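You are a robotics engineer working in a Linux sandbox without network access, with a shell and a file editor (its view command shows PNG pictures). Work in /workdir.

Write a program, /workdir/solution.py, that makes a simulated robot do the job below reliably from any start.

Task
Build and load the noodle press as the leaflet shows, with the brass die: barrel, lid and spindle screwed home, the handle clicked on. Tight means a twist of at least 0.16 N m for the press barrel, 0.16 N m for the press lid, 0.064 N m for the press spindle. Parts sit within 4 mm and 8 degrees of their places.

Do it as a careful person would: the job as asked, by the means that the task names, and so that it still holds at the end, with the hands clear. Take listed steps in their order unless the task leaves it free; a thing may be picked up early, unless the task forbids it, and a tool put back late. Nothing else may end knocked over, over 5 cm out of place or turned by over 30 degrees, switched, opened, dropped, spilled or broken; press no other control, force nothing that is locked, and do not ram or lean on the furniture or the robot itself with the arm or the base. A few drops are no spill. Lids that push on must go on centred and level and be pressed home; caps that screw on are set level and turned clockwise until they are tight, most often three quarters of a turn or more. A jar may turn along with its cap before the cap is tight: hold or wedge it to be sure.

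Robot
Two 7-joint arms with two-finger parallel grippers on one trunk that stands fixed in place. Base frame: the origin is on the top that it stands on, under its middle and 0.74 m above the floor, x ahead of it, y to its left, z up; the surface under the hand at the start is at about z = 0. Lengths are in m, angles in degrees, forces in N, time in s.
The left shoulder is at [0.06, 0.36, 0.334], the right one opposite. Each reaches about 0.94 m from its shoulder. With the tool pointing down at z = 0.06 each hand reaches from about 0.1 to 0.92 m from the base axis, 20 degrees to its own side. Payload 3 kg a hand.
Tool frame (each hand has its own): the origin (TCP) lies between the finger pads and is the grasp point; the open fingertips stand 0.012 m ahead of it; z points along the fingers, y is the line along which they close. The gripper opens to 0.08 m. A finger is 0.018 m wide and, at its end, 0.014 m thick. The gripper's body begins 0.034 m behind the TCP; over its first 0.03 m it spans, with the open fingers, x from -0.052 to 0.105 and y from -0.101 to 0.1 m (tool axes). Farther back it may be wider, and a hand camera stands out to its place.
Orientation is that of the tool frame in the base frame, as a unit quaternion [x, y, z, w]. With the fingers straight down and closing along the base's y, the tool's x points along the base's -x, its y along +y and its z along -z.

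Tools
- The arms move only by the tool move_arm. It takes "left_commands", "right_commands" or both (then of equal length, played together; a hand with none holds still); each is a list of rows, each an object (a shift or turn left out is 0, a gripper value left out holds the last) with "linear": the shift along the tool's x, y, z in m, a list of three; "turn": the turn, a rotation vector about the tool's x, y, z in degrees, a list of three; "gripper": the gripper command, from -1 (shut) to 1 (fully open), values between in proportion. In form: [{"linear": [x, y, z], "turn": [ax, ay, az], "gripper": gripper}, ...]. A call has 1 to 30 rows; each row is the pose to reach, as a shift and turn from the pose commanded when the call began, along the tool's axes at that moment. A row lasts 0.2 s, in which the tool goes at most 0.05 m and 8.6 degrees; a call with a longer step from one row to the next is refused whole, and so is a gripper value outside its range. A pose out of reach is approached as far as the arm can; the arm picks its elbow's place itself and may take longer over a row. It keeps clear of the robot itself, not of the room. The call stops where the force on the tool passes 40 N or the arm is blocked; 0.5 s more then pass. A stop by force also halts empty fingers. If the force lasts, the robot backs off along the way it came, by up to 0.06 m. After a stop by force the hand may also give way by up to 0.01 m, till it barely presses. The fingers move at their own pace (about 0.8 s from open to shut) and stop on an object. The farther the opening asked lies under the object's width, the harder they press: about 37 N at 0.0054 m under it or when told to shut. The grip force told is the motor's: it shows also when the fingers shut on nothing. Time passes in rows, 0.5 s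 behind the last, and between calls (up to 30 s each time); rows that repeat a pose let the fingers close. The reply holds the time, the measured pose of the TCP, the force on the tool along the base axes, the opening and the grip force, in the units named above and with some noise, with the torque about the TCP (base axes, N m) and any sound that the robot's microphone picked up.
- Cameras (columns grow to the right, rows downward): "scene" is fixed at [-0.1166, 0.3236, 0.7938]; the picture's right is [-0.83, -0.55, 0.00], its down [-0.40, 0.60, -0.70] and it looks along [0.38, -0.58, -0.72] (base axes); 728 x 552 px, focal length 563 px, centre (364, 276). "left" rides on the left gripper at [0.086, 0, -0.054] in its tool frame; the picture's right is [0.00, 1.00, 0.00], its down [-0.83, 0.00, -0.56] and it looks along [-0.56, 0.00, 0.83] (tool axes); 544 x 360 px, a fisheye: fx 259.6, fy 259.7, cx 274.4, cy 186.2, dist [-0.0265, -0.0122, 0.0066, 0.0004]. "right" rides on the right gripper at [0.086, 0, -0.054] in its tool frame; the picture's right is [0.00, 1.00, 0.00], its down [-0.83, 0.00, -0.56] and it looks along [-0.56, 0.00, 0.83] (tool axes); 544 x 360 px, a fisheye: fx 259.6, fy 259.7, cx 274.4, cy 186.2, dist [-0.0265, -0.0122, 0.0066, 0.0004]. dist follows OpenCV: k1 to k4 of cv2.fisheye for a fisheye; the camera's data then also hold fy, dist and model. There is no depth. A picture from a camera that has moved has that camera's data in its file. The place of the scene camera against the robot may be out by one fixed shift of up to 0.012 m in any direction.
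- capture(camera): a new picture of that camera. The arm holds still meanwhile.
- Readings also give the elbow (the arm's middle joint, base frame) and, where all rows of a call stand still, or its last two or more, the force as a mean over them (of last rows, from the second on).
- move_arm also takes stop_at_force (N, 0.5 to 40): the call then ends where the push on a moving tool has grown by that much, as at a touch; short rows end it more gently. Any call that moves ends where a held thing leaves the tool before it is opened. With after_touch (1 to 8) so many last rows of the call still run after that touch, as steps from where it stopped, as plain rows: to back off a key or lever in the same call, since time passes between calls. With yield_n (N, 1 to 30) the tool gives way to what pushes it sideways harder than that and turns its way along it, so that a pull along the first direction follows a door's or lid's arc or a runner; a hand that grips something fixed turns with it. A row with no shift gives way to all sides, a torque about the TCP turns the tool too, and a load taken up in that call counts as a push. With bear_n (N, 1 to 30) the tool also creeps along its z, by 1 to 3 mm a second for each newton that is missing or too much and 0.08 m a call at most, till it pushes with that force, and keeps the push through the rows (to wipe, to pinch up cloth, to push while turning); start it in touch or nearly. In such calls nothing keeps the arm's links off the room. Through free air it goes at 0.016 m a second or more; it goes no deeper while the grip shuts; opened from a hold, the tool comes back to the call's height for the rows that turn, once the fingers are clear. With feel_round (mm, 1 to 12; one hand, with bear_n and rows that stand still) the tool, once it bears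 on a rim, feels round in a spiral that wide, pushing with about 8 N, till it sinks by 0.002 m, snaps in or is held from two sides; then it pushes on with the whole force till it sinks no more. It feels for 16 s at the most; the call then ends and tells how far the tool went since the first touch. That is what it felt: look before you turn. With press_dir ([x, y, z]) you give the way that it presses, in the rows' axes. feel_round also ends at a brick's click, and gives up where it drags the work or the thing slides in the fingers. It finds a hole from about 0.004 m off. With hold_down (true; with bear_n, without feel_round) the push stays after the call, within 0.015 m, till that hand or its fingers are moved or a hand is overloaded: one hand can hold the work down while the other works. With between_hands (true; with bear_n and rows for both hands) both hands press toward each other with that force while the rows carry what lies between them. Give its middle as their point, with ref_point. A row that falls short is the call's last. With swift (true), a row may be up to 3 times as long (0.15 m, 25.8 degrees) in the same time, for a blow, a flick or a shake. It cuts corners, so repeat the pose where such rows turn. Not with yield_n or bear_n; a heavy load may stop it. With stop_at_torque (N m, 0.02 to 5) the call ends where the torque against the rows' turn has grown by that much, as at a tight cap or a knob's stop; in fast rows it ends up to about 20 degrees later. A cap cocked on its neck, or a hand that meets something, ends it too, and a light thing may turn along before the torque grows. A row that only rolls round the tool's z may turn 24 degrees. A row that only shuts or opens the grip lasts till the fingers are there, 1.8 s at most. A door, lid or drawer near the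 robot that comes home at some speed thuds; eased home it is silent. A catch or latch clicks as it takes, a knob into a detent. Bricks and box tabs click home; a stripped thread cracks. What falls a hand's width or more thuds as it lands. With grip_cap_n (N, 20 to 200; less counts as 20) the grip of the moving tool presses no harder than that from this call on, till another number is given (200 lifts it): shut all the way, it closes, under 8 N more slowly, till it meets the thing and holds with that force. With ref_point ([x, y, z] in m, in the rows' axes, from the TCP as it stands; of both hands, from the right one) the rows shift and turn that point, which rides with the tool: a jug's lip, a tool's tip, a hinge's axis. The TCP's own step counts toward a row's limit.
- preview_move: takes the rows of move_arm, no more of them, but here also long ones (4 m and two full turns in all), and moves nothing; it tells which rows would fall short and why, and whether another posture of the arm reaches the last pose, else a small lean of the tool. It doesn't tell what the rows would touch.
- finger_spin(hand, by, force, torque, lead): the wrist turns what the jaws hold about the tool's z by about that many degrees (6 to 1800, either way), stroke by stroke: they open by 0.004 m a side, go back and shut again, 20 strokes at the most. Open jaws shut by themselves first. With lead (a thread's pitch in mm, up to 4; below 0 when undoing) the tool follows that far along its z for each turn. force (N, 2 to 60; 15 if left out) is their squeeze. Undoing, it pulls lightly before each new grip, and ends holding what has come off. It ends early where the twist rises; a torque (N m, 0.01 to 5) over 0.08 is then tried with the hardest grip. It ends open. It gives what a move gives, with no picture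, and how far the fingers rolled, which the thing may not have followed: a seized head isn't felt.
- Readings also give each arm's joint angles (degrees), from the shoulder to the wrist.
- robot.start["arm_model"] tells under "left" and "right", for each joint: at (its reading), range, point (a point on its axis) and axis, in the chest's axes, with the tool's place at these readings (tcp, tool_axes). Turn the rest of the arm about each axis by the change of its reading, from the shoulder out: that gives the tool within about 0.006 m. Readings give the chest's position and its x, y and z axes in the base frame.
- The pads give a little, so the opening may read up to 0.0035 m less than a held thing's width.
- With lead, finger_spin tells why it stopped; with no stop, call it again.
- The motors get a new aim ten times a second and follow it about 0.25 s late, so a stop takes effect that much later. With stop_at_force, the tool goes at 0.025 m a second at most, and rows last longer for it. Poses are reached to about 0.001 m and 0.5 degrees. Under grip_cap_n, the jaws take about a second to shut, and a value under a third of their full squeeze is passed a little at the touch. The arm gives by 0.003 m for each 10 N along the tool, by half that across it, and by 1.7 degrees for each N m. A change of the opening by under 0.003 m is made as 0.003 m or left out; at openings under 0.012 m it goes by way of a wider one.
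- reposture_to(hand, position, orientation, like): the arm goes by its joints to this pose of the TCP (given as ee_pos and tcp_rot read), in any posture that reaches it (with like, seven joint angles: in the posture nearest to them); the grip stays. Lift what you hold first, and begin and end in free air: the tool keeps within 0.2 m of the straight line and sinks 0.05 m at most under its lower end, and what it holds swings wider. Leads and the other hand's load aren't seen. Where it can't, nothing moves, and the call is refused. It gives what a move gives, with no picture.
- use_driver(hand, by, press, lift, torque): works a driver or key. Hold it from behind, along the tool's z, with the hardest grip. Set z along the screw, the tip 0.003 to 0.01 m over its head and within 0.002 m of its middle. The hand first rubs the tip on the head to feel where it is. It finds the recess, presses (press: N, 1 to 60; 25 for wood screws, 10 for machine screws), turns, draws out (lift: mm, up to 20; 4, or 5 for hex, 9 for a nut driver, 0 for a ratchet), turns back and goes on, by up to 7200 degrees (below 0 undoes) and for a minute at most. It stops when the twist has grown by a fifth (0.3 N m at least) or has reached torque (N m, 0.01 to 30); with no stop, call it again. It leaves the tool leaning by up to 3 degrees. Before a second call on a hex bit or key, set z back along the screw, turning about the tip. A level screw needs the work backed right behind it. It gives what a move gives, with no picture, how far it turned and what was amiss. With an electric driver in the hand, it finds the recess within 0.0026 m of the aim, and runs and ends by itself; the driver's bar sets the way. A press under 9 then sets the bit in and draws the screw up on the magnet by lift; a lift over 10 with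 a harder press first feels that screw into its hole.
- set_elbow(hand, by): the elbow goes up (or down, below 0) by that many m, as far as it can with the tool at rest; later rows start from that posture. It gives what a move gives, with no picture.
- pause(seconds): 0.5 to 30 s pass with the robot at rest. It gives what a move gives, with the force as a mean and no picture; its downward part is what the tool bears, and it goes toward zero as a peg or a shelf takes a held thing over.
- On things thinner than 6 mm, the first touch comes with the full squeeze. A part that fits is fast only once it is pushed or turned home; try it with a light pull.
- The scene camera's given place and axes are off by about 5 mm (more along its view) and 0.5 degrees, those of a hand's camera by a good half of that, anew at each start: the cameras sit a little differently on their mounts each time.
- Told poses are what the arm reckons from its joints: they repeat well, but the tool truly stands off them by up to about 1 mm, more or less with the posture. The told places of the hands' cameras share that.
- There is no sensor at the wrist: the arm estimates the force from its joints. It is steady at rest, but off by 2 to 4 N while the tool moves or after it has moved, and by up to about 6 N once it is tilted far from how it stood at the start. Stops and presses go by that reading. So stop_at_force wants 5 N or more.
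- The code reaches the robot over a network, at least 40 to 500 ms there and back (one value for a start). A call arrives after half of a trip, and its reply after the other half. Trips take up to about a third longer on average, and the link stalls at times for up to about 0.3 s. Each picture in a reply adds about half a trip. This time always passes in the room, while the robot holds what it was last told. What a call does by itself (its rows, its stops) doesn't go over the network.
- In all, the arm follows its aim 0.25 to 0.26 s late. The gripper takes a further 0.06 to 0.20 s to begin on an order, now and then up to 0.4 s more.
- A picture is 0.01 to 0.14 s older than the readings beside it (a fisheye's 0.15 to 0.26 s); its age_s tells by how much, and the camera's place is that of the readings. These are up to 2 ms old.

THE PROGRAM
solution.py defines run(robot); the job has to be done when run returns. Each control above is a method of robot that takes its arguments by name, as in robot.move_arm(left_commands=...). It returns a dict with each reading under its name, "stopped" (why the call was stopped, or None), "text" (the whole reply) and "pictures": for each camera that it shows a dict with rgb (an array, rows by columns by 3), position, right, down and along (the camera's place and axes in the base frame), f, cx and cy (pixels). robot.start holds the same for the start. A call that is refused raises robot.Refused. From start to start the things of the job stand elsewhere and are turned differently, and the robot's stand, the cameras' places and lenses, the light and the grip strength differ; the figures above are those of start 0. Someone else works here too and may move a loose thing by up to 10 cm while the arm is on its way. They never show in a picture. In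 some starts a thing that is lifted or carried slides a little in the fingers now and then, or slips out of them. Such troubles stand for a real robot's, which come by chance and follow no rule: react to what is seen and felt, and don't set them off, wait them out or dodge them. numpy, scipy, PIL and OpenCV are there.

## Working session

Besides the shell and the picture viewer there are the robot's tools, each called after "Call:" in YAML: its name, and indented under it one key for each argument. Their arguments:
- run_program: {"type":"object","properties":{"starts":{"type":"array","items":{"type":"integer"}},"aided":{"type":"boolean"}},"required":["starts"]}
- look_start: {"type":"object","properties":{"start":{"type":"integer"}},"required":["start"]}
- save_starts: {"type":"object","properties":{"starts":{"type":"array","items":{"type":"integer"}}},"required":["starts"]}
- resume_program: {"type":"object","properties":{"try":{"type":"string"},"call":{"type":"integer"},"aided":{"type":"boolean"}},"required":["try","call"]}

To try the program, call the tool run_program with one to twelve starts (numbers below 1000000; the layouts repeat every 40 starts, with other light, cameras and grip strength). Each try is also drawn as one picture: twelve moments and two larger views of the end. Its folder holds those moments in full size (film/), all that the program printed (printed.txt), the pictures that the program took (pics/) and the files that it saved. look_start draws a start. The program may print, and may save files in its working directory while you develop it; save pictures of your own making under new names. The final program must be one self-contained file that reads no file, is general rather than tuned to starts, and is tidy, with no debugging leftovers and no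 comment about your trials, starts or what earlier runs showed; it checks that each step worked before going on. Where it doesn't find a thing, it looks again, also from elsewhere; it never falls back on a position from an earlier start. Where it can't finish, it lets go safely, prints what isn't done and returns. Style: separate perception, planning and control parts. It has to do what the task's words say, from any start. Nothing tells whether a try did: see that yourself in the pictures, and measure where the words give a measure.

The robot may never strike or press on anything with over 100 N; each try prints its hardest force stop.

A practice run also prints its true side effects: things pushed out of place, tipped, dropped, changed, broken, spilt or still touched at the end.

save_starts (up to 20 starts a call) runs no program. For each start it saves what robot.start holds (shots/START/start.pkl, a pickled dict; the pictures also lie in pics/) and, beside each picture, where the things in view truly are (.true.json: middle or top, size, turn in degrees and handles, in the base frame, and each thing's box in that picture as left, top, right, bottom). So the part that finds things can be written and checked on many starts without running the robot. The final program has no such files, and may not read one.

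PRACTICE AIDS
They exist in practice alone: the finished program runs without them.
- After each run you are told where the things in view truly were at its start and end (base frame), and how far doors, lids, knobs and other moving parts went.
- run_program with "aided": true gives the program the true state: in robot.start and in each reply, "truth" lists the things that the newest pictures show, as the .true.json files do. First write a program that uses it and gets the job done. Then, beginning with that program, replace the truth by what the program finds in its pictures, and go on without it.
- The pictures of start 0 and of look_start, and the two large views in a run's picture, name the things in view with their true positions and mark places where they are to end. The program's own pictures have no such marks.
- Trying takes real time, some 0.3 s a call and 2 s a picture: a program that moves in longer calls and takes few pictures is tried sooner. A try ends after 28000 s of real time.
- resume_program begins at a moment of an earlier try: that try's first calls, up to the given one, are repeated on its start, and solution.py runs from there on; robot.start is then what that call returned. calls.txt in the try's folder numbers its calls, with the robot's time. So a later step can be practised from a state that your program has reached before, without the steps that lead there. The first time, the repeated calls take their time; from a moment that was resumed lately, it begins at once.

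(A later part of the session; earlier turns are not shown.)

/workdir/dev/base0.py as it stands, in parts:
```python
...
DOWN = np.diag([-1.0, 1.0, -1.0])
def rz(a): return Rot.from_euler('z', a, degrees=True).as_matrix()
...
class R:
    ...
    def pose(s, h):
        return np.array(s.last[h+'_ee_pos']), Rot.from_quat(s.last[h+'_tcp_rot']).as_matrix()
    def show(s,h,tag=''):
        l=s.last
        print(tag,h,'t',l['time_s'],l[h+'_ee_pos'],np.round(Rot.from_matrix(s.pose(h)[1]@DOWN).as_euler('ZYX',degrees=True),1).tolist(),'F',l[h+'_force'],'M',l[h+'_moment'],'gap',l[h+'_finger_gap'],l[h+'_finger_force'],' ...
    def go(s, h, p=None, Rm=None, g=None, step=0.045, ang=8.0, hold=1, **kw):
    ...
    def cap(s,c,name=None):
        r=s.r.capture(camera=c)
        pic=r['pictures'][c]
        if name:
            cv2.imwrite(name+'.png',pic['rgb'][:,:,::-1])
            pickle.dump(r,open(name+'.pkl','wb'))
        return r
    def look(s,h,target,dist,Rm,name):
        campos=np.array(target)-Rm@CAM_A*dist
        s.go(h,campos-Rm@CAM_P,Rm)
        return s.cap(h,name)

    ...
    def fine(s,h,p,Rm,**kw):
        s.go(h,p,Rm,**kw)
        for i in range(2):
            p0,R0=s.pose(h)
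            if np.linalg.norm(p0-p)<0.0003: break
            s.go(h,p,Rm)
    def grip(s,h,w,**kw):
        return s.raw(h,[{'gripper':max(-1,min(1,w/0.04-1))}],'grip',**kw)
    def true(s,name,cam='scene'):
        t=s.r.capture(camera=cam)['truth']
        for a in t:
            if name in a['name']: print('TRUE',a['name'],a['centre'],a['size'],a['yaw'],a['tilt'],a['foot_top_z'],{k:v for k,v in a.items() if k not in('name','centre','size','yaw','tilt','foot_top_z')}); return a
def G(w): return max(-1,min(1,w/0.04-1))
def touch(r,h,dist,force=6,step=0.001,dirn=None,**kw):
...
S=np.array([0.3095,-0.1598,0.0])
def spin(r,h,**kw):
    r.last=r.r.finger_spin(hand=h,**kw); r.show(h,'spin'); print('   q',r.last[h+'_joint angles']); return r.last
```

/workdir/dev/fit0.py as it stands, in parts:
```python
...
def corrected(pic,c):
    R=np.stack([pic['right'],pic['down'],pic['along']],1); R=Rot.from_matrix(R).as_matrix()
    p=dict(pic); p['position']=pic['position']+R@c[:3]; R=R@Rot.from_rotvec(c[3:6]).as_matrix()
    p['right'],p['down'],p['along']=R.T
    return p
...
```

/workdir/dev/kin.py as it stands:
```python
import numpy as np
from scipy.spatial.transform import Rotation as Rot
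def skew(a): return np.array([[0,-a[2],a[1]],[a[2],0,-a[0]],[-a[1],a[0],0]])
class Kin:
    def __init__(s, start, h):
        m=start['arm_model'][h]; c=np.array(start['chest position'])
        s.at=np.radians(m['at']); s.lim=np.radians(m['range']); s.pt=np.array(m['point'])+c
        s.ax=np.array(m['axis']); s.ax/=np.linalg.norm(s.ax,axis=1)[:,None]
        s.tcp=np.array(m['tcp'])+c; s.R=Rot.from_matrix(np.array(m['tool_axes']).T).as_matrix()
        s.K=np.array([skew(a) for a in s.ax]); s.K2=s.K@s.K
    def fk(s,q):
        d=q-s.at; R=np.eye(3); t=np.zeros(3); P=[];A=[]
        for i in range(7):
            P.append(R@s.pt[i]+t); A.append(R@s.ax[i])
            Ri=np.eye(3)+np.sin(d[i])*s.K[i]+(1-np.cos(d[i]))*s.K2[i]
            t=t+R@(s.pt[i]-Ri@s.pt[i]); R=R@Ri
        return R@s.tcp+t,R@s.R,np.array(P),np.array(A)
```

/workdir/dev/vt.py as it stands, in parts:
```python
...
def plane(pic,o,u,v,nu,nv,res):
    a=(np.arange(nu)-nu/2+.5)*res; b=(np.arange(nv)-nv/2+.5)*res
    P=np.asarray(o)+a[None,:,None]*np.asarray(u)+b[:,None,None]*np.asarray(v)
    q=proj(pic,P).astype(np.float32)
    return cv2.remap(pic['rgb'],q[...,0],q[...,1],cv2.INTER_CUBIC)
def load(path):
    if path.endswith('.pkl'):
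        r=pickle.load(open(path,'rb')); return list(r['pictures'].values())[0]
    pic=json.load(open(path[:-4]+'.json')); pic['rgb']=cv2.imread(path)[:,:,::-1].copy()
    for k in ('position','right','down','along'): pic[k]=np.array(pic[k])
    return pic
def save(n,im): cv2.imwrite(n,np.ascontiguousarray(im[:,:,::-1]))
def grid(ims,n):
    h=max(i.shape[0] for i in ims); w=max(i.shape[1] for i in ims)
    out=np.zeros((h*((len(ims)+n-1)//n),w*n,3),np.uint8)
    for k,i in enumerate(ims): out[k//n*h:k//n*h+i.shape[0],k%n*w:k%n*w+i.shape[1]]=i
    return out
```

Call:
resume_program:
  try: "009_start0"
  call: 273
  aided: true

```text
start 0: the program ran to its end; ended at 485 s after 33 calls; force stops 0; side effects: none; picture: runs/013_start0/film.png
truly, at the start (base frame, m): brass vermicelli die middle [0.134, 0.054, 0.007], turned -128.0 degrees; rice dough roll middle [0.38, 0.066, 0.034], turned 111.0 degrees; press piston middle [0.14, -0.108, 0.012], turned 167.0 degrees; press barrel middle [0.367, -0.062, 0.027], turned 86.0 degrees; press lid middle [0.225, -0.331, 0.019], turned 156.0 degrees; press spindle middle [0.353, -0.299, 0.056], turned -58.0 degrees; press handle middle [0.439, -0.402, 0.012], turned 172.0 degrees; leaflet middle [0.583, -0.124, 0.133], turned -91.0 degrees; dough saucer middle [0.38, 0.066, 0.007], turned 111.0 degrees; spindle block middle [0.353, -0.299, 0.015], turned 122.0 degrees
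truly, at the end (base frame, m): press piston middle [0.31, -0.159, 0.153], turned -103.0 degrees; press barrel middle [0.31, -0.16, 0.108], turned -173.0 degrees; press lid middle [0.225, -0.331, 0.019], turned 156.0 degrees; press spindle middle [0.353, -0.299, 0.056], turned -58.0 degrees; press handle middle [0.439, -0.402, 0.012], turned 172.0 degrees; spindle block middle [0.353, -0.299, 0.015], turned 122.0 degrees; leaflet middle [0.583, -0.124, 0.133], turned -91.0 degrees; dough saucer middle [0.38, 0.066, 0.007], turned 111.0 degrees; steel ribbon die middle [0.26, 0.08, 0.007], turned -90.0 degrees
4, -1.2, 0.3] M [0.19, -0.01, 0.19] gap 0.0424 28.7 STOP  {}
TRUE press piston [0.31, -0.16, 0.152] [0.044, 0.044, 0.024] -104.0 0 [0.14, 0.164] {}
feel left t 478.3 [0.3108, -0.1596, 0.1664] [-88.9, 0.0, -0.2] F [1.0, -1.3, 0.0] M [0.12, 0.07, 0.07] gap 0.0421 28.4 STOP stopped in row 3 (left hand): it sank and bears again, or is held from two sides; the commanded pose is now the measured one {'the left tool went since the first touch': [-0.0001, 0.0007, 0.0]}
TRUE press piston [0.31, -0.159, 0.15] [0.044, 0.044, 0.024] -103.0 0 [0.138, 0.162] {}
TRUE rice dough roll [0.308, -0.159, 0.11] [0.041, 0.041, 0.06] 110.0 0 [0.08, 0.14] {}
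time_s: 478.3
left_ee_pos: [0.3108, -0.1596, 0.1664]
left_tcp_rot: [0.7, 0.714, -0.001, -0.001]
left_force: [1.0, -1.3, 0.0]
left_mean force: [1.04, -1.0, 4.41]
left_moment: [0.12, 0.07, 0.07]
left_finger_gap: 0.0421
left_finger_force: 28.4
left_joint angles: [24.5, 23.4, 40.7, 120.5, -21.9, 43.5, -9.8]
left_elbow: [0.204, 0.235, 0.5991]
right_ee_pos: [-0.0487, -0.9277, 0.3586]
right_tcp_rot: [0.302, 0.953, -0.014, 0.022]
right_force: [0.8, 0.3, -0.7]
right_mean force: [0.76, 0.28, -0.77]
right_moment: [0.03, 0.04, -0.18]
right_finger_gap: 0.037
right_finger_force: 0.1
right_joint angles: [0.4, -29.6, -90.5, 109.7, -29.5, 70.1, -45.4]
right_elbow: [-0.0958, -0.444, 0.6088]
left joints allow a turn about the tool's z of: [220.0, -140.0]
the left tool went since the first touch: [-0.0001, 0.0007, 0.0]
chest position: [0.0001, 0.0001, 0.334]
chest axes: [[1.0, 0.0, 0.0], [0.0, 1.0, 0.0], [0.0, 0.0, 1.0]]
stops so far: 2, the hardest at 40 N
stopped in row 3 (left hand): it sank and bears again, or is held from two sides; the commanded pose is now the measured one
grip left t 480.4 [0.3107, -0.1596, 0.1664] [-88.9, 0.0, -0.2] F [1.2, -1.3, -1.1] M [0.14, 0.01, 0.09] gap 0.0702 0.1 STOP  {}
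TRUE press piston [0.31, -0.159, 0.153] [0.044, 0.044, 0.024] -103.0 0 [0.141, 0.165] {}
TRUE rice dough roll [0.308, -0.159, 0.111] [0.041, 0.041, 0.06] 110.0 0 [0.081, 0.141] {}
-90 left hand would fall short: row 1, 2, 3 (row 1: the arm would meet the other arm; short by 0.016 m and 0.0 degrees; no clear posture reaches the last pose from here)
-120 left hand would fall short: row 2, 3 (row 2: the arm would meet the robot's body; short by 0.019 m and 0.0 degrees; no clear posture reaches the last pose from here; it does with the tool turned by [-13.0, 8.0, 0.0] degrees about the base axes)
-150 every row is in reach
180 every row is in reach
```

```bash
cd /workdir; cat runs/013_start0/printed.txt | head -12; tail -3 runs/013_start0/calls.txt; cat dev/base0.py > solution.py; cat dev/kin.py >> solution.py; cat >> solution.py <<'EOF'

def run(robot):
    r=R(robot); r.last=robot.pause(seconds=0.5); h='left'
    R1=rz(-165)@DOWN
    r.go(h,[0.31,-0.2,0.25],R1,g=1); r.go(h,[0.225,-0.331,0.2],R1)
    r.fine(h,np.array([0.225,-0.331,0.06]),R1); r.cap(h,'lidpre')
    r.fine(h,np.array([0.225,-0.331,0.020]),R1); r.show(h)
    r.grip(h,0.0,grip_cap_n=40); r.cap(h,'lidgrip')
    r.go(h,[0.225,-0.331,0.22]); r.true('lid',h); r.cap(h,'lidheld')
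    Rm=rz(-90)@DOWN
    r.go(h,[S[0],S[1],0.23],Rm)
    r.fine(h,np.array([S[0],S[1],0.195]),Rm); r.show(h); r.true('lid'); r.cap(h,'lidover')
    touch(r,h,0.04); r.true('lid'); r.true('piston'); r.cap(h,'lidtouch')
    for i in range(2):
        spin(r,h,by=900,force=20,torque=0.25,lead=3); r.true('lid'); r.true('barrel')
        if 'torque' in (r.last['stopped'] or ''): break
    r.go(h,[S[0],S[1],0.25],g=1,grip_cap_n=200); r.true('lid')
    r.look(h,[S[0],S[1],0.18],0.15,r.pose(h)[1],'lid_on')
EOF
```

```text
park right t 442.5 [-0.049, -0.9277, 0.3586] [-35.1, -2.9, -0.7] F [0.7, 0.1, -0.2] M [0.03, 0.17, -0.03] gap 0.037 0.1 STOP  {}
[0.4, -29.6, -90.5, 109.7, -29.5, 70.1, -45.4]
grip left t 456.1 [0.14, -0.1072, 0.0286] [-178.9, -0.3, -0.1] F [0.9, -1.7, 0.9] M [0.07, -0.19, -0.07] gap 0.0424 28.4 STOP  {}
TRUE press piston [0.139, -0.108, 0.203] [0.044, 0.044, 0.024] 167.0 0 [0.191, 0.215] {}
 left t 465.4 [0.3106, -0.1597, 0.1875] [-90.3, -0.3, -0.3] F [0.9, -1.5, -0.3] M [0.25, -0.12, 0.19] gap 0.0424 28.6 STOP  {}
TRUE press piston [0.31, -0.16, 0.171] [0.044, 0.044, 0.024] -104.0 0 [0.159, 0.183] {}
touch left t 470.5 [0.3107, -0.16, 0.1687] [-90.3, -0.3, -0.3] F [1.4, -1.2, 0.3] M [0.19, -0.01, 0.19] gap 0.0424 28.7 STOP  {}
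TRUE press piston [0.31, -0.16, 0.152] [0.044, 0.044, 0.024] -104.0 0 [0.14, 0.164] {}
feel left t 478.3 [0.3108, -0.1596, 0.1664] [-88.9, 0.0, -0.2] F [1.0, -1.3, 0.0] M [0.12, 0.07, 0.07] gap 0.0421 28.4 STOP stopped in row 3 (left hand): it sank and bears again, or is held from two sides; the commanded pose is now the measured one {'the left tool went since the first touch': [-0.0001, 0.0007, 0.0]}
TRUE press piston [0.31, -0.159, 0.15] [0.044, 0.044, 0.024] -103.0 0 [0.138, 0.162] {}
TRUE rice dough roll [0.308, -0.159, 0.11] [0.041, 0.041, 0.06] 110.0 0 [0.08, 0.14] {}
time_s: 478.3
304 484.6 s preview_move
305 484.9 s preview_move
306 485.2 s preview_move
```

Call:
resume_program:
  try: "013_start0"
  call: 302
  aided: true

```text
start 0: the program ran to its end; ended at 573 s after 32 calls; force stops 0; side effects: none; picture: runs/014_start0/film.png
truly, at the start (base frame, m): brass vermicelli die middle [0.134, 0.054, 0.007], turned -128.0 degrees; rice dough roll middle [0.38, 0.066, 0.034], turned 111.0 degrees; press piston middle [0.14, -0.108, 0.012], turned 167.0 degrees; press barrel middle [0.367, -0.062, 0.027], turned 86.0 degrees; press lid middle [0.225, -0.331, 0.019], turned 156.0 degrees; press spindle middle [0.353, -0.299, 0.056], turned -58.0 degrees; press handle middle [0.439, -0.402, 0.012], turned 172.0 degrees; leaflet middle [0.583, -0.124, 0.133], turned -91.0 degrees; dough saucer middle [0.38, 0.066, 0.007], turned 111.0 degrees; spindle block middle [0.353, -0.299, 0.015], turned 122.0 degrees
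truly, at the end (base frame, m): press piston middle [0.31, -0.159, 0.153], turned -103.0 degrees; press barrel middle [0.31, -0.16, 0.108], turned -175.0 degrees; press lid middle [0.31, -0.16, 0.162], turned -125.0 degrees; press spindle middle [0.353, -0.299, 0.056], turned -58.0 degrees; press handle middle [0.439, -0.402, 0.012], turned 172.0 degrees; spindle block middle [0.353, -0.299, 0.015], turned 122.0 degrees; leaflet middle [0.583, -0.124, 0.133], turned -91.0 degrees; dough saucer middle [0.38, 0.066, 0.007], turned 111.0 degrees; steel ribbon die middle [0.26, 0.08, 0.007], turned -90.0 degrees
 left t 498.8 [0.2248, -0.3308, 0.0199] [-164.7, 0.0, -0.3] F [0.0, -1.2, 0.1] M [0.07, -0.08, 0.05] gap 0.0799 0.1 STOP  {}
grip left t 500.6 [0.2248, -0.3308, 0.0198] [-164.7, 0.0, -0.3] F [-0.3, -1.2, 0.1] M [0.1, -0.13, 0.06] gap 0.0586 36.9 STOP  {}
TRUE press lid [0.224, -0.331, 0.219] [0.058, 0.058, 0.037] 156.0 0 [0.2, 0.237] {}
 left t 510.2 [0.3098, -0.1597, 0.1946] [-89.8, -0.1, 0.1] F [0.6, 0.1, -0.2] M [-0.14, 0.05, 0.02] gap 0.0586 36.9 STOP  {}
TRUE press lid [0.309, -0.16, 0.193] [0.058, 0.058, 0.037] -129.0 0 [0.175, 0.212] {}
touch left t 517.3 [0.3106, -0.1598, 0.1693] [-89.7, -0.0, 0.2] F [3.4, 0.7, -0.2] M [0.08, -0.07, 0.17] gap 0.0586 37.1 STOP stopped in row 28 (left hand): the force on the tool changed by as much as was asked; the commanded pose now lies on the row's line, as far along as the tool got {}
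TRUE press lid [0.31, -0.16, 0.168] [0.058, 0.058, 0.037] -129.0 0 [0.149, 0.186] {}
TRUE press piston [0.31, -0.159, 0.153] [0.044, 0.044, 0.024] -103.0 0 [0.141, 0.165] {}
spin left t 568.1 [0.3103, -0.1592, 0.1637] [149.8, -0.1, -0.1] F [0.1, -1.4, -0.8] M [0.03, -0.04, -0.07] gap 0.0745 0.1 STOP the twist at the wrist rose to the torque asked for {'fingers rolled': 692.0, 'strokes': 6}
   q [5.5, 36.3, 62.0, 118.7, -42.2, 51.0, -118.2]
TRUE press lid [0.31, -0.16, 0.162] [0.058, 0.058, 0.037] -125.0 0 [0.143, 0.18] {}
TRUE press barrel [0.31, -0.16, 0.108] [0.058, 0.058, 0.092] -175.0 0 [0.062, 0.154] {}
TRUE press lid [0.31, -0.16, 0.162] [0.058, 0.058, 0.037] -125.0 0 [0.143, 0.18] {}
```

```bash
cd /workdir; tail -1 runs/014_start0/calls.txt; python3 -c "
import sys; sys.path.insert(0,'dev')
from fit0 import *
x=np.load('v/x3.npy'); print(x)
ims=[]
for n in ['sp0','sp1','sp2','spside']:
    p=corrected(load('runs/003_start0/%s.pkl'%n),x[:6])
    c=np.array([0.353,-0.299,0.06]); d=c-p['position']; d[2]=0; d/=np.linalg.norm(d); u=np.array([d[1],-d[0],0])
    print(n,p['position'])
    im=plane(p,c,u,[0,0,-1],400,700,0.0002).copy()
    for z in range(0,130,10):
        v=int(350-(z/1000-0.06)/0.0002); cv2.line(im,(0,v),(30,v),(0,255,0),1); cv2.putText(im,str(z),(32,v+4),0,0.4,(0,255,0))
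    ims.append(im)
save('v/a.png',grid(ims,4))
"
```

```text
334 572.5 s capture
[-0.0009  0.0025  0.0029  0.004   0.0097 -0.007   0.309  -0.1597  0.0728  0.026   0.0628  0.055   0.0398]
sp0 [ 0.2686 -0.3005  0.197 ]
sp1 [ 0.3103 -0.2287  0.1973]
sp2 [ 0.392  -0.2279  0.198 ]
spside [ 0.35   -0.1747  0.1729]
```

View /workdir/v/a.png

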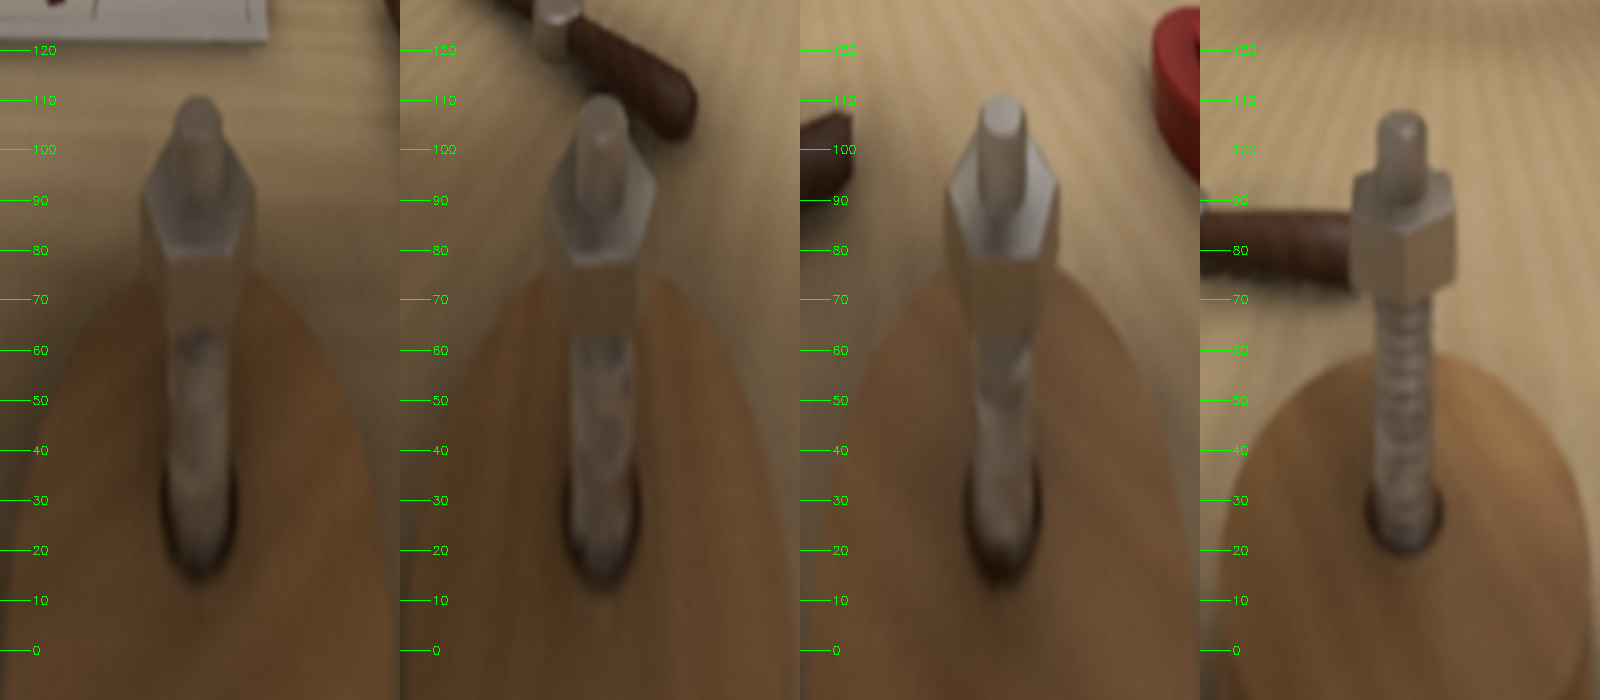

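```bash
cd /workdir; cat dev/base0.py > solution.py; cat dev/kin.py >> solution.py; cat >> solution.py <<'EOF'

def run(robot):
    r=R(robot); r.last=robot.pause(seconds=0.5); h='left'
    R1=rz(-148)@DOWN
    r.go(h,[0.31,-0.2,0.3],R1,g=G(0.05)); r.go(h,[0.353,-0.299,0.25],R1)
    r.fine(h,np.array([0.353,-0.299,0.125]),R1); r.cap(h,'sppre')
    r.fine(h,np.array([0.353,-0.299,0.085]),R1); r.show(h); r.cap(h,'sppre2')
    r.grip(h,0.0,grip_cap_n=40); r.cap(h,'spgrip')
    r.go(h,[0.353,-0.299,0.125],step=0.01); r.show(h)
    r.go(h,[0.353,-0.299,0.29]); r.true('spindle',h); r.cap(h,'spheld')
    Rm=rz(-90)@DOWN
    r.go(h,[S[0],S[1],0.29],Rm)
    r.fine(h,np.array([S[0],S[1],0.266]),Rm); r.show(h); r.true('press spindle'); r.cap(h,'spover')
    touch(r,h,0.04); r.true('press spindle'); r.cap(h,'sptouch')
    for i in range(3):
        spin(r,h,by=1800,force=15,torque=0.12,lead=3); r.true('press spindle'); r.true('lid')
        if 'torque' in (r.last['stopped'] or ''): break
    r.go(h,[S[0],S[1],0.30],g=1,grip_cap_n=200); r.true('press spindle')
    r.look(h,[S[0],S[1],0.23],0.15,r.pose(h)[1],'sp_on')
EOF
```

```text
(no output)
```

Call:
resume_program:
  try: "014_start0"
  call: 334
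  aided: true

```text
start 0: the program ran to its end; ended at 619 s after 38 calls; force stops 0; side effects: none; picture: runs/015_start0/film.png
truly, at the start (base frame, m): brass vermicelli die middle [0.134, 0.054, 0.007], turned -128.0 degrees; rice dough roll middle [0.38, 0.066, 0.034], turned 111.0 degrees; press piston middle [0.14, -0.108, 0.012], turned 167.0 degrees; press barrel middle [0.367, -0.062, 0.027], turned 86.0 degrees; press lid middle [0.225, -0.331, 0.019], turned 156.0 degrees; press spindle middle [0.353, -0.299, 0.056], turned -58.0 degrees; press handle middle [0.439, -0.402, 0.012], turned 172.0 degrees; leaflet middle [0.583, -0.124, 0.133], turned -91.0 degrees; dough saucer middle [0.38, 0.066, 0.007], turned 111.0 degrees; spindle block middle [0.353, -0.299, 0.015], turned 122.0 degrees
truly, at the end (base frame, m): press piston middle [0.31, -0.159, 0.153], turned -103.0 degrees; press barrel middle [0.31, -0.16, 0.108], turned -178.0 degrees; press lid middle [0.31, -0.16, 0.162], turned -129.0 degrees; press spindle middle [0.35, -0.298, 0.056], turned -48.0 degrees; press handle middle [0.439, -0.402, 0.012], turned 172.0 degrees; spindle block middle [0.353, -0.299, 0.015], turned 122.0 degrees; leaflet middle [0.583, -0.124, 0.133], turned -91.0 degrees; dough saucer middle [0.38, 0.066, 0.007], turned 111.0 degrees; steel ribbon die middle [0.26, 0.08, 0.007], turned -90.0 degrees
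 0.2, -0.3] F [1.0, -1.2, -0.3] M [0.03, -0.01, 0.07] gap 0.0194 36.9 STOP  {}
 left t 587.0 [0.3532, -0.2988, 0.1249] [-148.2, 0.2, -0.3] F [0.0, -1.6, 0.5] M [0.04, -0.02, -0.06] gap 0.0 28.3 STOP stopped in row 6 (left hand): the held thing left the tool; the commanded pose is now the measured one {}
 left t 587.0 [0.3532, -0.2988, 0.1249] [-148.2, 0.2, -0.3] F [0.0, -1.6, 0.5] M [0.04, -0.02, -0.06] gap 0.0 28.3 STOP stopped in row 6 (left hand): the held thing left the tool; the commanded pose is now the measured one {}
TRUE press spindle [0.35, -0.298, 0.056] [0.02, 0.023, 0.1] -48.0 6 [0.005, 0.107] {}
 left t 595.6 [0.3096, -0.1599, 0.2657] [-89.8, -0.1, 0.1] F [0.3, -1.6, 0.3] M [0.16, -0.14, 0.08] gap 0.0 28.3 STOP  {}
TRUE press spindle [0.35, -0.298, 0.056] [0.02, 0.023, 0.1] -48.0 6 [0.005, 0.107] {}
touch left t 603.1 [0.3096, -0.1596, 0.2356] [-89.8, -0.1, 0.1] F [0.5, -2.0, -0.2] M [0.08, -0.04, 0.27] gap 0.0 28.6 STOP  {}
touch left t 606.1 [0.3095, -0.1592, 0.2246] [-89.8, -0.1, 0.1] F [1.0, -1.0, 0.7] M [0.0, -0.03, 0.18] gap 0.0 28.6 STOP  {}
TRUE press spindle [0.35, -0.298, 0.056] [0.02, 0.023, 0.1] -48.0 6 [0.005, 0.107] {}
spin left t 609.1 [0.3096, -0.1593, 0.2248] [-89.8, -0.1, 0.1] F [1.1, -1.0, 0.7] M [0.0, -0.03, 0.17] gap 0.0 28.9 STOP the jaws are shut, and hold nothing {'fingers rolled': 0.0, 'strokes': 0}
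   q [18.7, 17.5, 47.5, 119.3, -16.9, 49.8, -14.0]
TRUE press spindle [0.35, -0.298, 0.056] [0.02, 0.023, 0.1] -48.0 6 [0.005, 0.107] {}
TRUE press lid [0.31, -0.16, 0.162] [0.058, 0.058, 0.037] -129.0 0 [0.143, 0.18] {}
spin left t 612.2 [0.3096, -0.1593, 0.2247] [-89.8, -0.1, 0.1] F [0.9, -1.0, 0.6] M [0.01, -0.03, 0.17] gap 0.0 28.7 STOP the jaws are shut, and hold nothing {'fingers rolled': 0.0, 'strokes': 0}
   q [18.7, 17.5, 47.5, 119.3, -16.9, 49.8, -14.0]
TRUE press spindle [0.35, -0.298, 0.056] [0.02, 0.023, 0.1] -48.0 6 [0.005, 0.107] {}
TRUE press lid [0.31, -0.16, 0.162] [0.058, 0.058, 0.037] -129.0 0 [0.143, 0.18] {}
spin left t 615.2 [0.3096, -0.1593, 0.2248] [-89.8, -0.1, 0.1] F [1.0, -1.0, 0.7] M [0.0, -0.02, 0.18] gap 0.0 28.9 STOP the jaws are shut, and hold nothing {'fingers rolled': 0.0, 'strokes': 0}
   q [18.7, 17.5, 47.5, 119.3, -16.9, 49.8, -14.0]
TRUE press spindle [0.35, -0.298, 0.056] [0.02, 0.023, 0.1] -48.0 6 [0.005, 0.107] {}
TRUE press lid [0.31, -0.16, 0.162] [0.058, 0.058, 0.037] -129.0 0 [0.143, 0.18] {}
TRUE press spindle [0.35, -0.298, 0.056] [0.02, 0.023, 0.1] -48.0 6 [0.005, 0.107] {}
```

```bash
cd /workdir; head -4 runs/015_start0/printed.txt; sed -n 335,352p runs/015_start0/calls.txt; python3 -c "
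import sys; sys.path.insert(0,'dev')
from vt import *
ims=[load('runs/015_start0/%s.pkl'%n)['rgb'] for n in ['sppre','sppre2','spgrip','spheld']]+[load('runs/014_start0/%s.pkl'%n)['rgb'] for n in ['lidgrip','lidover']]
save('v/a.png',cv2.resize(grid(ims,2),None,fx=1.5,fy=1.5,interpolation=cv2.INTER_CUBIC))
"
```

```text
 left t 582.2 [0.353, -0.299, 0.0849] [-148.2, 0.2, -0.3] F [1.0, -1.3, -0.4] M [0.03, -0.02, 0.05] gap 0.0497 0.1 STOP  {}
grip left t 584.4 [0.353, -0.299, 0.0848] [-148.2, 0.2, -0.3] F [1.0, -1.2, -0.3] M [0.03, -0.01, 0.07] gap 0.0194 36.9 STOP  {}
 left t 587.0 [0.3532, -0.2988, 0.1249] [-148.2, 0.2, -0.3] F [0.0, -1.6, 0.5] M [0.04, -0.02, -0.06] gap 0.0 28.3 STOP stopped in row 6 (left hand): the held thing left the tool; the commanded pose is now the measured one {}
 left t 587.0 [0.3532, -0.2988, 0.1249] [-148.2, 0.2, -0.3] F [0.0, -1.6, 0.5] M [0.04, -0.02, -0.06] gap 0.0 28.3 STOP stopped in row 6 (left hand): the held thing left the tool; the commanded pose is now the measured one {}
335 572.6 s pause
336 575.1 s move_arm
337 576.7 s move_arm
338 578.3 s move_arm
339 579.4 s move_arm
340 580.6 s move_arm
341 580.9 s capture
342 582.2 s move_arm
343 582.4 s capture
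344 584.4 s move_arm
345 584.7 s capture
346 587.0 s move_arm
347 588.8 s move_arm
348 589.0 s capture
349 589.4 s capture
350 592.1 s move_arm
351 593.3 s move_arm
352 594.5 s move_arm
```

View /workdir/v/a.png

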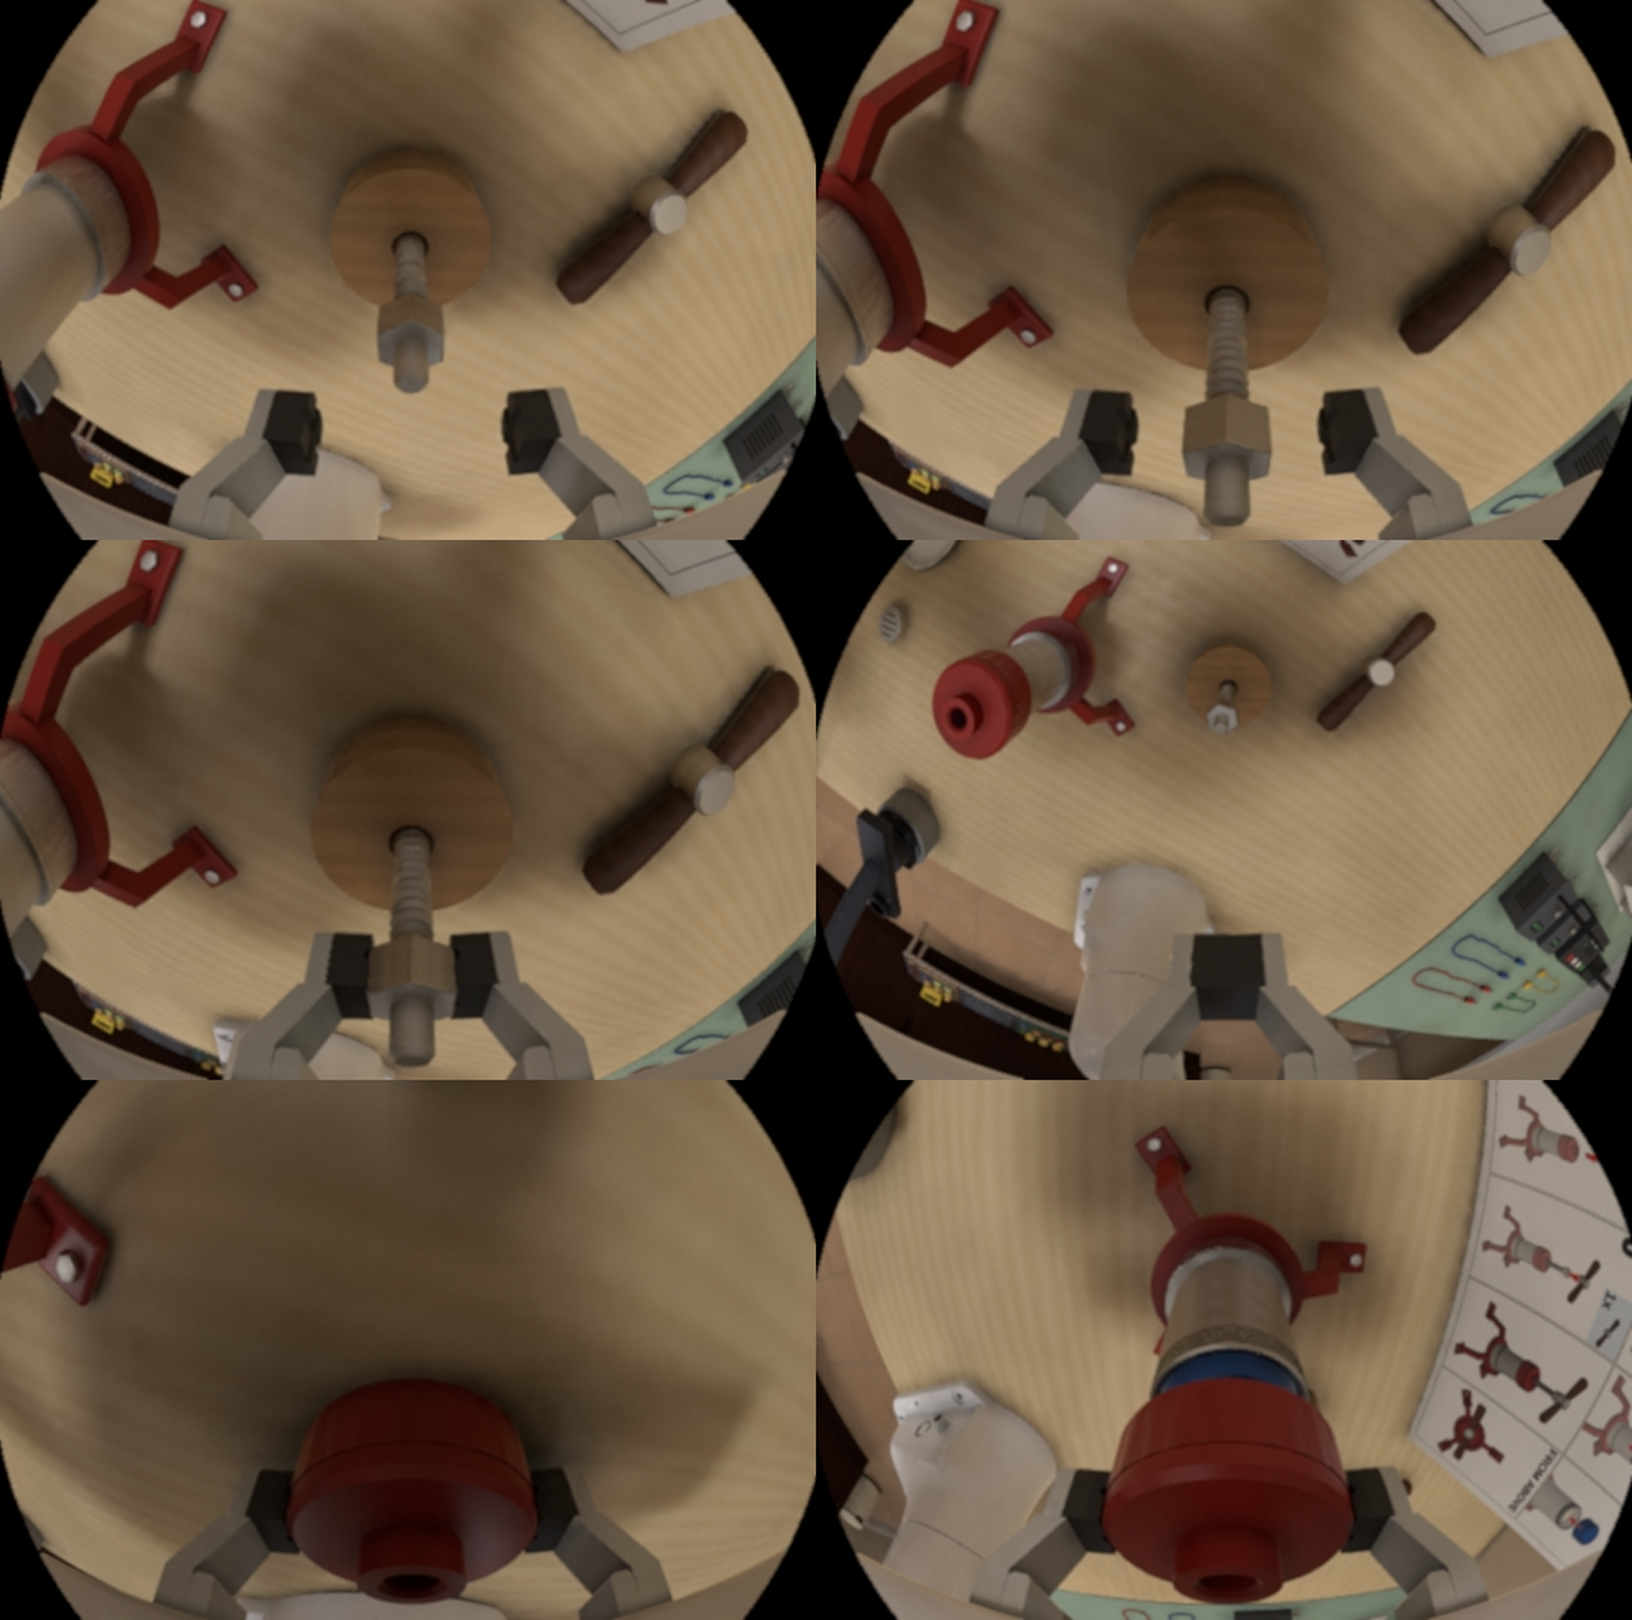

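```bash
cd /workdir; cat dev/base0.py > solution.py; cat dev/kin.py >> solution.py; cat >> solution.py <<'EOF'

def run(robot):
    r=R(robot); r.last=robot.pause(seconds=0.5); h='left'
    R1=rz(-108)@DOWN
    r.go(h,[0.353,-0.299,0.14]); r.grip(h,0.05)
    r.fine(h,np.array([0.346,-0.2965,0.125]),R1); r.cap(h,'sppre'); r.true('press spindle',h)
    R1=rz(-138)@DOWN
    r.fine(h,np.array([0.347,-0.297,0.125]),R1)
    r.fine(h,np.array([0.347,-0.297,0.085]),R1); r.show(h); r.cap(h,'sppre2')
    r.grip(h,0.0,grip_cap_n=40); r.cap(h,'spgrip');r.true('press spindle',h)
    r.fine(h,np.array([0.353,-0.299,0.085]),R1); r.show(h); r.true('press spindle',h);r.true('block',h)
    r.grip(h,0.026); r.true('press spindle',h); r.grip(h,0.0); r.true('press spindle',h)
    r.go(h,[0.353,-0.299,0.125],step=0.01); r.show(h)
    r.go(h,[0.353,-0.299,0.29]); r.true('spindle',h); r.cap(h,'spheld')
    Rm=rz(-90)@DOWN
    r.go(h,[S[0],S[1],0.29],Rm)
    r.fine(h,np.array([S[0],S[1],0.266]),Rm); r.show(h); r.true('press spindle'); r.cap(h,'spover')
    touch(r,h,0.04); r.true('press spindle'); r.cap(h,'sptouch')
EOF
```

```text
(no output)
```

Call:
resume_program:
  try: "015_start0"
  call: 346
  aided: true

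```text
start 0: the program ran to its end; ended at 629 s after 40 calls; force stops 0; side effects: np spindle is still touched; picture: runs/016_start0/film.png
truly, at the start (base frame, m): brass vermicelli die middle [0.134, 0.054, 0.007], turned -128.0 degrees; rice dough roll middle [0.38, 0.066, 0.034], turned 111.0 degrees; press piston middle [0.14, -0.108, 0.012], turned 167.0 degrees; press barrel middle [0.367, -0.062, 0.027], turned 86.0 degrees; press lid middle [0.225, -0.331, 0.019], turned 156.0 degrees; press spindle middle [0.353, -0.299, 0.056], turned -58.0 degrees; press handle middle [0.439, -0.402, 0.012], turned 172.0 degrees; leaflet middle [0.583, -0.124, 0.133], turned -91.0 degrees; dough saucer middle [0.38, 0.066, 0.007], turned 111.0 degrees; spindle block middle [0.353, -0.299, 0.015], turned 122.0 degrees
truly, at the end (base frame, m): press barrel middle [0.31, -0.16, 0.108], turned -178.0 degrees; press lid middle [0.31, -0.16, 0.162], turned -129.0 degrees; press spindle middle [0.31, -0.156, 0.23], turned -3.0 degrees; press handle middle [0.439, -0.402, 0.012], turned 172.0 degrees; spindle block middle [0.358, -0.299, 0.015], turned 122.0 degrees; leaflet middle [0.583, -0.124, 0.133], turned -91.0 degrees; dough saucer middle [0.38, 0.066, 0.007], turned 111.0 degrees; steel ribbon die middle [0.26, 0.08, 0.007], turned -90.0 degrees
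grip left t 590.6 [0.3536, -0.2994, 0.1397] [-148.2, 0.2, -0.3] F [-0.1, -1.5, 0.5] M [0.19, -0.1, -0.04] gap 0.0505 0.1 STOP  {}
TRUE press spindle [0.354, -0.299, 0.056] [0.02, 0.023, 0.1] -59.0 0 [0.006, 0.106] {}
 left t 603.5 [0.3474, -0.297, 0.0852] [-137.7, 0.1, -0.2] F [0.9, -2.3, 1.2] M [0.07, -0.02, 0.16] gap 0.0505 0.0 STOP  {}
grip left t 605.3 [0.3475, -0.2972, 0.0854] [-137.7, 0.0, -0.1] F [1.4, -2.8, 1.7] M [0.04, -0.04, 0.17] gap 0.0211 37.0 STOP  {}
TRUE press spindle [0.351, -0.296, 0.056] [0.02, 0.023, 0.1] -58.0 4 [0.006, 0.107] {}
 left t 609.5 [0.3536, -0.2989, 0.0855] [-138.2, 0.2, 0.1] F [-1.0, -2.6, 5.2] M [-0.02, -0.01, 0.0] gap 0.0208 36.5 STOP  {}
TRUE press spindle [0.357, -0.298, 0.056] [0.02, 0.023, 0.1] -58.0 3 [0.005, 0.107] {}
TRUE spindle block [0.358, -0.299, 0.015] [0.07, 0.07, 0.03] 122.0 0 [0.0, 0.03] {}
grip left t 611.9 [0.3536, -0.2987, 0.0854] [-138.2, 0.2, 0.2] F [0.2, -3.0, 0.9] M [-0.07, -0.09, 0.0] gap 0.0259 0.0 STOP  {}
TRUE press spindle [0.358, -0.299, 0.056] [0.02, 0.023, 0.1] -57.0 2 [0.006, 0.107] {}
grip left t 613.4 [0.3537, -0.2989, 0.0856] [-138.2, 0.2, 0.3] F [0.4, -3.2, 0.9] M [-0.12, -0.1, 0.0] gap 0.0205 37.5 STOP  {}
TRUE press spindle [0.357, -0.298, 0.056] [0.02, 0.023, 0.1] -55.0 3 [0.006, 0.107] {}
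 left t 615.6 [0.3535, -0.2993, 0.1229] [-138.2, 0.2, 0.2] F [0.8, -0.4, -1.0] M [-0.12, 0.05, -0.13] gap 0.0205 36.7 STOP  {}
TRUE press spindle [0.355, -0.298, 0.26] [0.02, 0.023, 0.1] -55.0 2 [0.21, 0.311] {}
 left t 624.0 [0.3097, -0.1601, 0.2659] [-90.0, -0.1, 0.2] F [-0.4, -2.0, -1.4] M [-0.02, -0.11, 0.36] gap 0.0203 37.2 STOP  {}
TRUE press spindle [0.31, -0.156, 0.236] [0.02, 0.023, 0.1] -6.0 2 [0.186, 0.287] {}
touch left t 627.6 [0.3096, -0.1601, 0.26] [-90.0, -0.2, 0.3] F [1.0, -2.1, 0.0] M [0.03, -0.05, 0.24] gap 0.0203 36.6 STOP stopped in row 10 (left hand): the force on the tool changed by as much as was asked; the commanded pose now lies on the row's line, as far along as the tool got {}
TRUE press spindle [0.31, -0.156, 0.23] [0.02, 0.023, 0.1] -5.0 2 [0.18, 0.281] {}
```

```bash
cd /workdir; cat dev/base0.py > solution.py; cat dev/kin.py >> solution.py; cat >> solution.py <<'EOF'

def run(robot):
    r=R(robot); r.last=robot.pause(seconds=0.5); h='left'
    R1=rz(-148)@DOWN
    r.go(h,[0.353,-0.299,0.14]); r.grip(h,0.05); a=r.true('press spindle',h)
    r.fine(h,np.array([0.3535,-0.299,0.125]),R1)
    r.fine(h,np.array([0.3535,-0.299,0.085]),R1); r.show(h); r.cap(h,'sppre2')
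    r.grip(h,0.0,grip_cap_n=40); r.cap(h,'spgrip');r.true('press spindle',h)
    r.go(h,[0.353,-0.299,0.125],step=0.01); r.show(h)
    r.go(h,[0.353,-0.299,0.29]); r.true('spindle',h); r.cap(h,'spheld')
    Rm=rz(-90)@DOWN
    r.go(h,[S[0],S[1],0.29],Rm)
    r.fine(h,np.array([S[0],S[1],0.266]),Rm); r.show(h); r.true('press spindle'); r.cap(h,'spover')
    touch(r,h,0.04); r.true('press spindle'); r.cap(h,'sptouch')
    for i in range(3):
        spin(r,h,by=1800,force=15,torque=0.12,lead=3); r.true('press spindle'); r.true('lid')
        if 'torque' in (r.last['stopped'] or ''): break
    r.go(h,[S[0],S[1],0.30],g=1,grip_cap_n=200); r.true('press spindle')
    r.look(h,[S[0],S[1],0.23],0.15,r.pose(h)[1],'sp_on')
EOF
```

```text
(no output)
```

Call:
resume_program:
  try: "015_start0"
  call: 346
  aided: true

```text
start 0: the program ran to its end; ended at 690 s after 34 calls; force stops 0; side effects: none; picture: runs/017_start0/film.png
truly, at the start (base frame, m): brass vermicelli die middle [0.134, 0.054, 0.007], turned -128.0 degrees; rice dough roll middle [0.38, 0.066, 0.034], turned 111.0 degrees; press piston middle [0.14, -0.108, 0.012], turned 167.0 degrees; press barrel middle [0.367, -0.062, 0.027], turned 86.0 degrees; press lid middle [0.225, -0.331, 0.019], turned 156.0 degrees; press spindle middle [0.353, -0.299, 0.056], turned -58.0 degrees; press handle middle [0.439, -0.402, 0.012], turned 172.0 degrees; leaflet middle [0.583, -0.124, 0.133], turned -91.0 degrees; dough saucer middle [0.38, 0.066, 0.007], turned 111.0 degrees; spindle block middle [0.353, -0.299, 0.015], turned 122.0 degrees
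truly, at the end (base frame, m): press barrel middle [0.31, -0.16, 0.108], turned 180.0 degrees; press lid middle [0.31, -0.16, 0.162], turned -136.0 degrees; press spindle middle [0.31, -0.16, 0.217], turned -7.0 degrees; press handle middle [0.439, -0.402, 0.012], turned 172.0 degrees; spindle block middle [0.353, -0.298, 0.015], turned 122.0 degrees; leaflet middle [0.583, -0.124, 0.133], turned -91.0 degrees; dough saucer middle [0.38, 0.066, 0.007], turned 111.0 degrees; steel ribbon die middle [0.26, 0.08, 0.007], turned -90.0 degrees
grip left t 590.6 [0.3527, -0.299, 0.1401] [-148.2, 0.2, -0.3] F [0.3, -1.4, 0.6] M [0.08, 0.06, -0.24] gap 0.0505 0.1 STOP  {}
TRUE press spindle [0.353, -0.299, 0.056] [0.02, 0.023, 0.1] -59.0 0 [0.006, 0.106] {}
 left t 598.0 [0.3539, -0.2993, 0.0855] [-148.2, 0.2, -0.2] F [1.7, -2.7, 0.8] M [0.3, -0.05, 0.1] gap 0.0505 0.0 STOP  {}
grip left t 600.2 [0.3537, -0.2991, 0.0858] [-148.2, -0.2, 0.3] F [1.1, -2.7, 3.4] M [0.28, 0.04, -0.05] gap 0.0194 36.8 STOP  {}
TRUE press spindle [0.353, -0.299, 0.056] [0.02, 0.023, 0.1] -59.0 1 [0.006, 0.106] {}
 left t 602.8 [0.3525, -0.2987, 0.1246] [-148.2, -0.2, 0.2] F [0.7, -2.7, -1.4] M [0.18, -0.15, -0.06] gap 0.0194 37.0 STOP  {}
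TRUE press spindle [0.352, -0.3, 0.26] [0.02, 0.023, 0.1] -59.0 1 [0.209, 0.31] {}
 left t 611.6 [0.31, -0.1601, 0.2659] [-90.0, 0.3, -0.2] F [0.8, -1.5, -0.8] M [0.0, 0.0, 0.23] gap 0.0194 37.0 STOP  {}
TRUE press spindle [0.309, -0.16, 0.236] [0.02, 0.023, 0.1] -1.0 1 [0.186, 0.286] {}
touch left t 615.4 [0.3104, -0.1598, 0.2589] [-90.0, 0.3, -0.2] F [0.6, -0.7, 0.0] M [0.1, -0.07, 0.23] gap 0.0194 37.1 STOP stopped in row 11 (left hand): the force on the tool changed by as much as was asked; the commanded pose now lies on the row's line, as far along as the tool got {}
TRUE press spindle [0.31, -0.16, 0.229] [0.02, 0.023, 0.1] 0.0 0 [0.179, 0.279] {}
spin left t 685.8 [0.3107, -0.1595, 0.2471] [141.4, -0.2, -0.2] F [1.2, -1.3, -1.1] M [0.11, 0.03, -0.04] gap 0.0316 0.0 STOP the twist at the wrist rose to the torque asked for {'fingers rolled': 1052.0, 'strokes': 8}
   q [7.5, 20.0, 60.1, 117.5, -21.4, 54.5, -139.7]
TRUE press spindle [0.31, -0.16, 0.217] [0.02, 0.023, 0.1] -7.0 0 [0.167, 0.267] {}
TRUE press lid [0.31, -0.16, 0.162] [0.058, 0.058, 0.037] -136.0 0 [0.143, 0.18] {}
TRUE press spindle [0.31, -0.16, 0.217] [0.02, 0.023, 0.1] -7.0 0 [0.167, 0.267] {}
```

```bash
cd /workdir; tail -1 runs/017_start0/calls.txt; cat dev/base0.py > solution.py; cat dev/kin.py >> solution.py; cat >> solution.py <<'EOF'

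def run(robot):
    r=R(robot); r.last=robot.pause(seconds=0.5); h='left'
    R1=rz(-188)@DOWN
    r.go(h,[0.33,-0.2,0.34],rz(-150)@DOWN,g=G(0.05)); r.go(h,[0.439,-0.402,0.3],R1); r.show(h)
    r.fine(h,np.array([0.439,-0.402,0.07]),R1); r.cap(h,'hpre'); r.show(h)
    r.fine(h,np.array([0.439,-0.402,0.0145]),R1); r.show(h); r.cap(h,'hpre2')
    r.grip(h,0.0,grip_cap_n=40); r.cap(h,'hgrip');r.true('handle',h)
    r.go(h,[0.439,-0.402,0.32]); r.true('handle',h); r.cap(h,'hheld')
    Rm=rz(-90)@DOWN
    r.go(h,[S[0],S[1],0.32],Rm)
    r.fine(h,np.array([S[0],S[1],0.288]),Rm); r.show(h); r.true('handle'); r.cap(h,'hover')
    touch(r,h,0.03); r.true('handle'); r.cap(h,'htouch')
    print(r.last['text'])
EOF
```

```text
380 689.8 s capture
```

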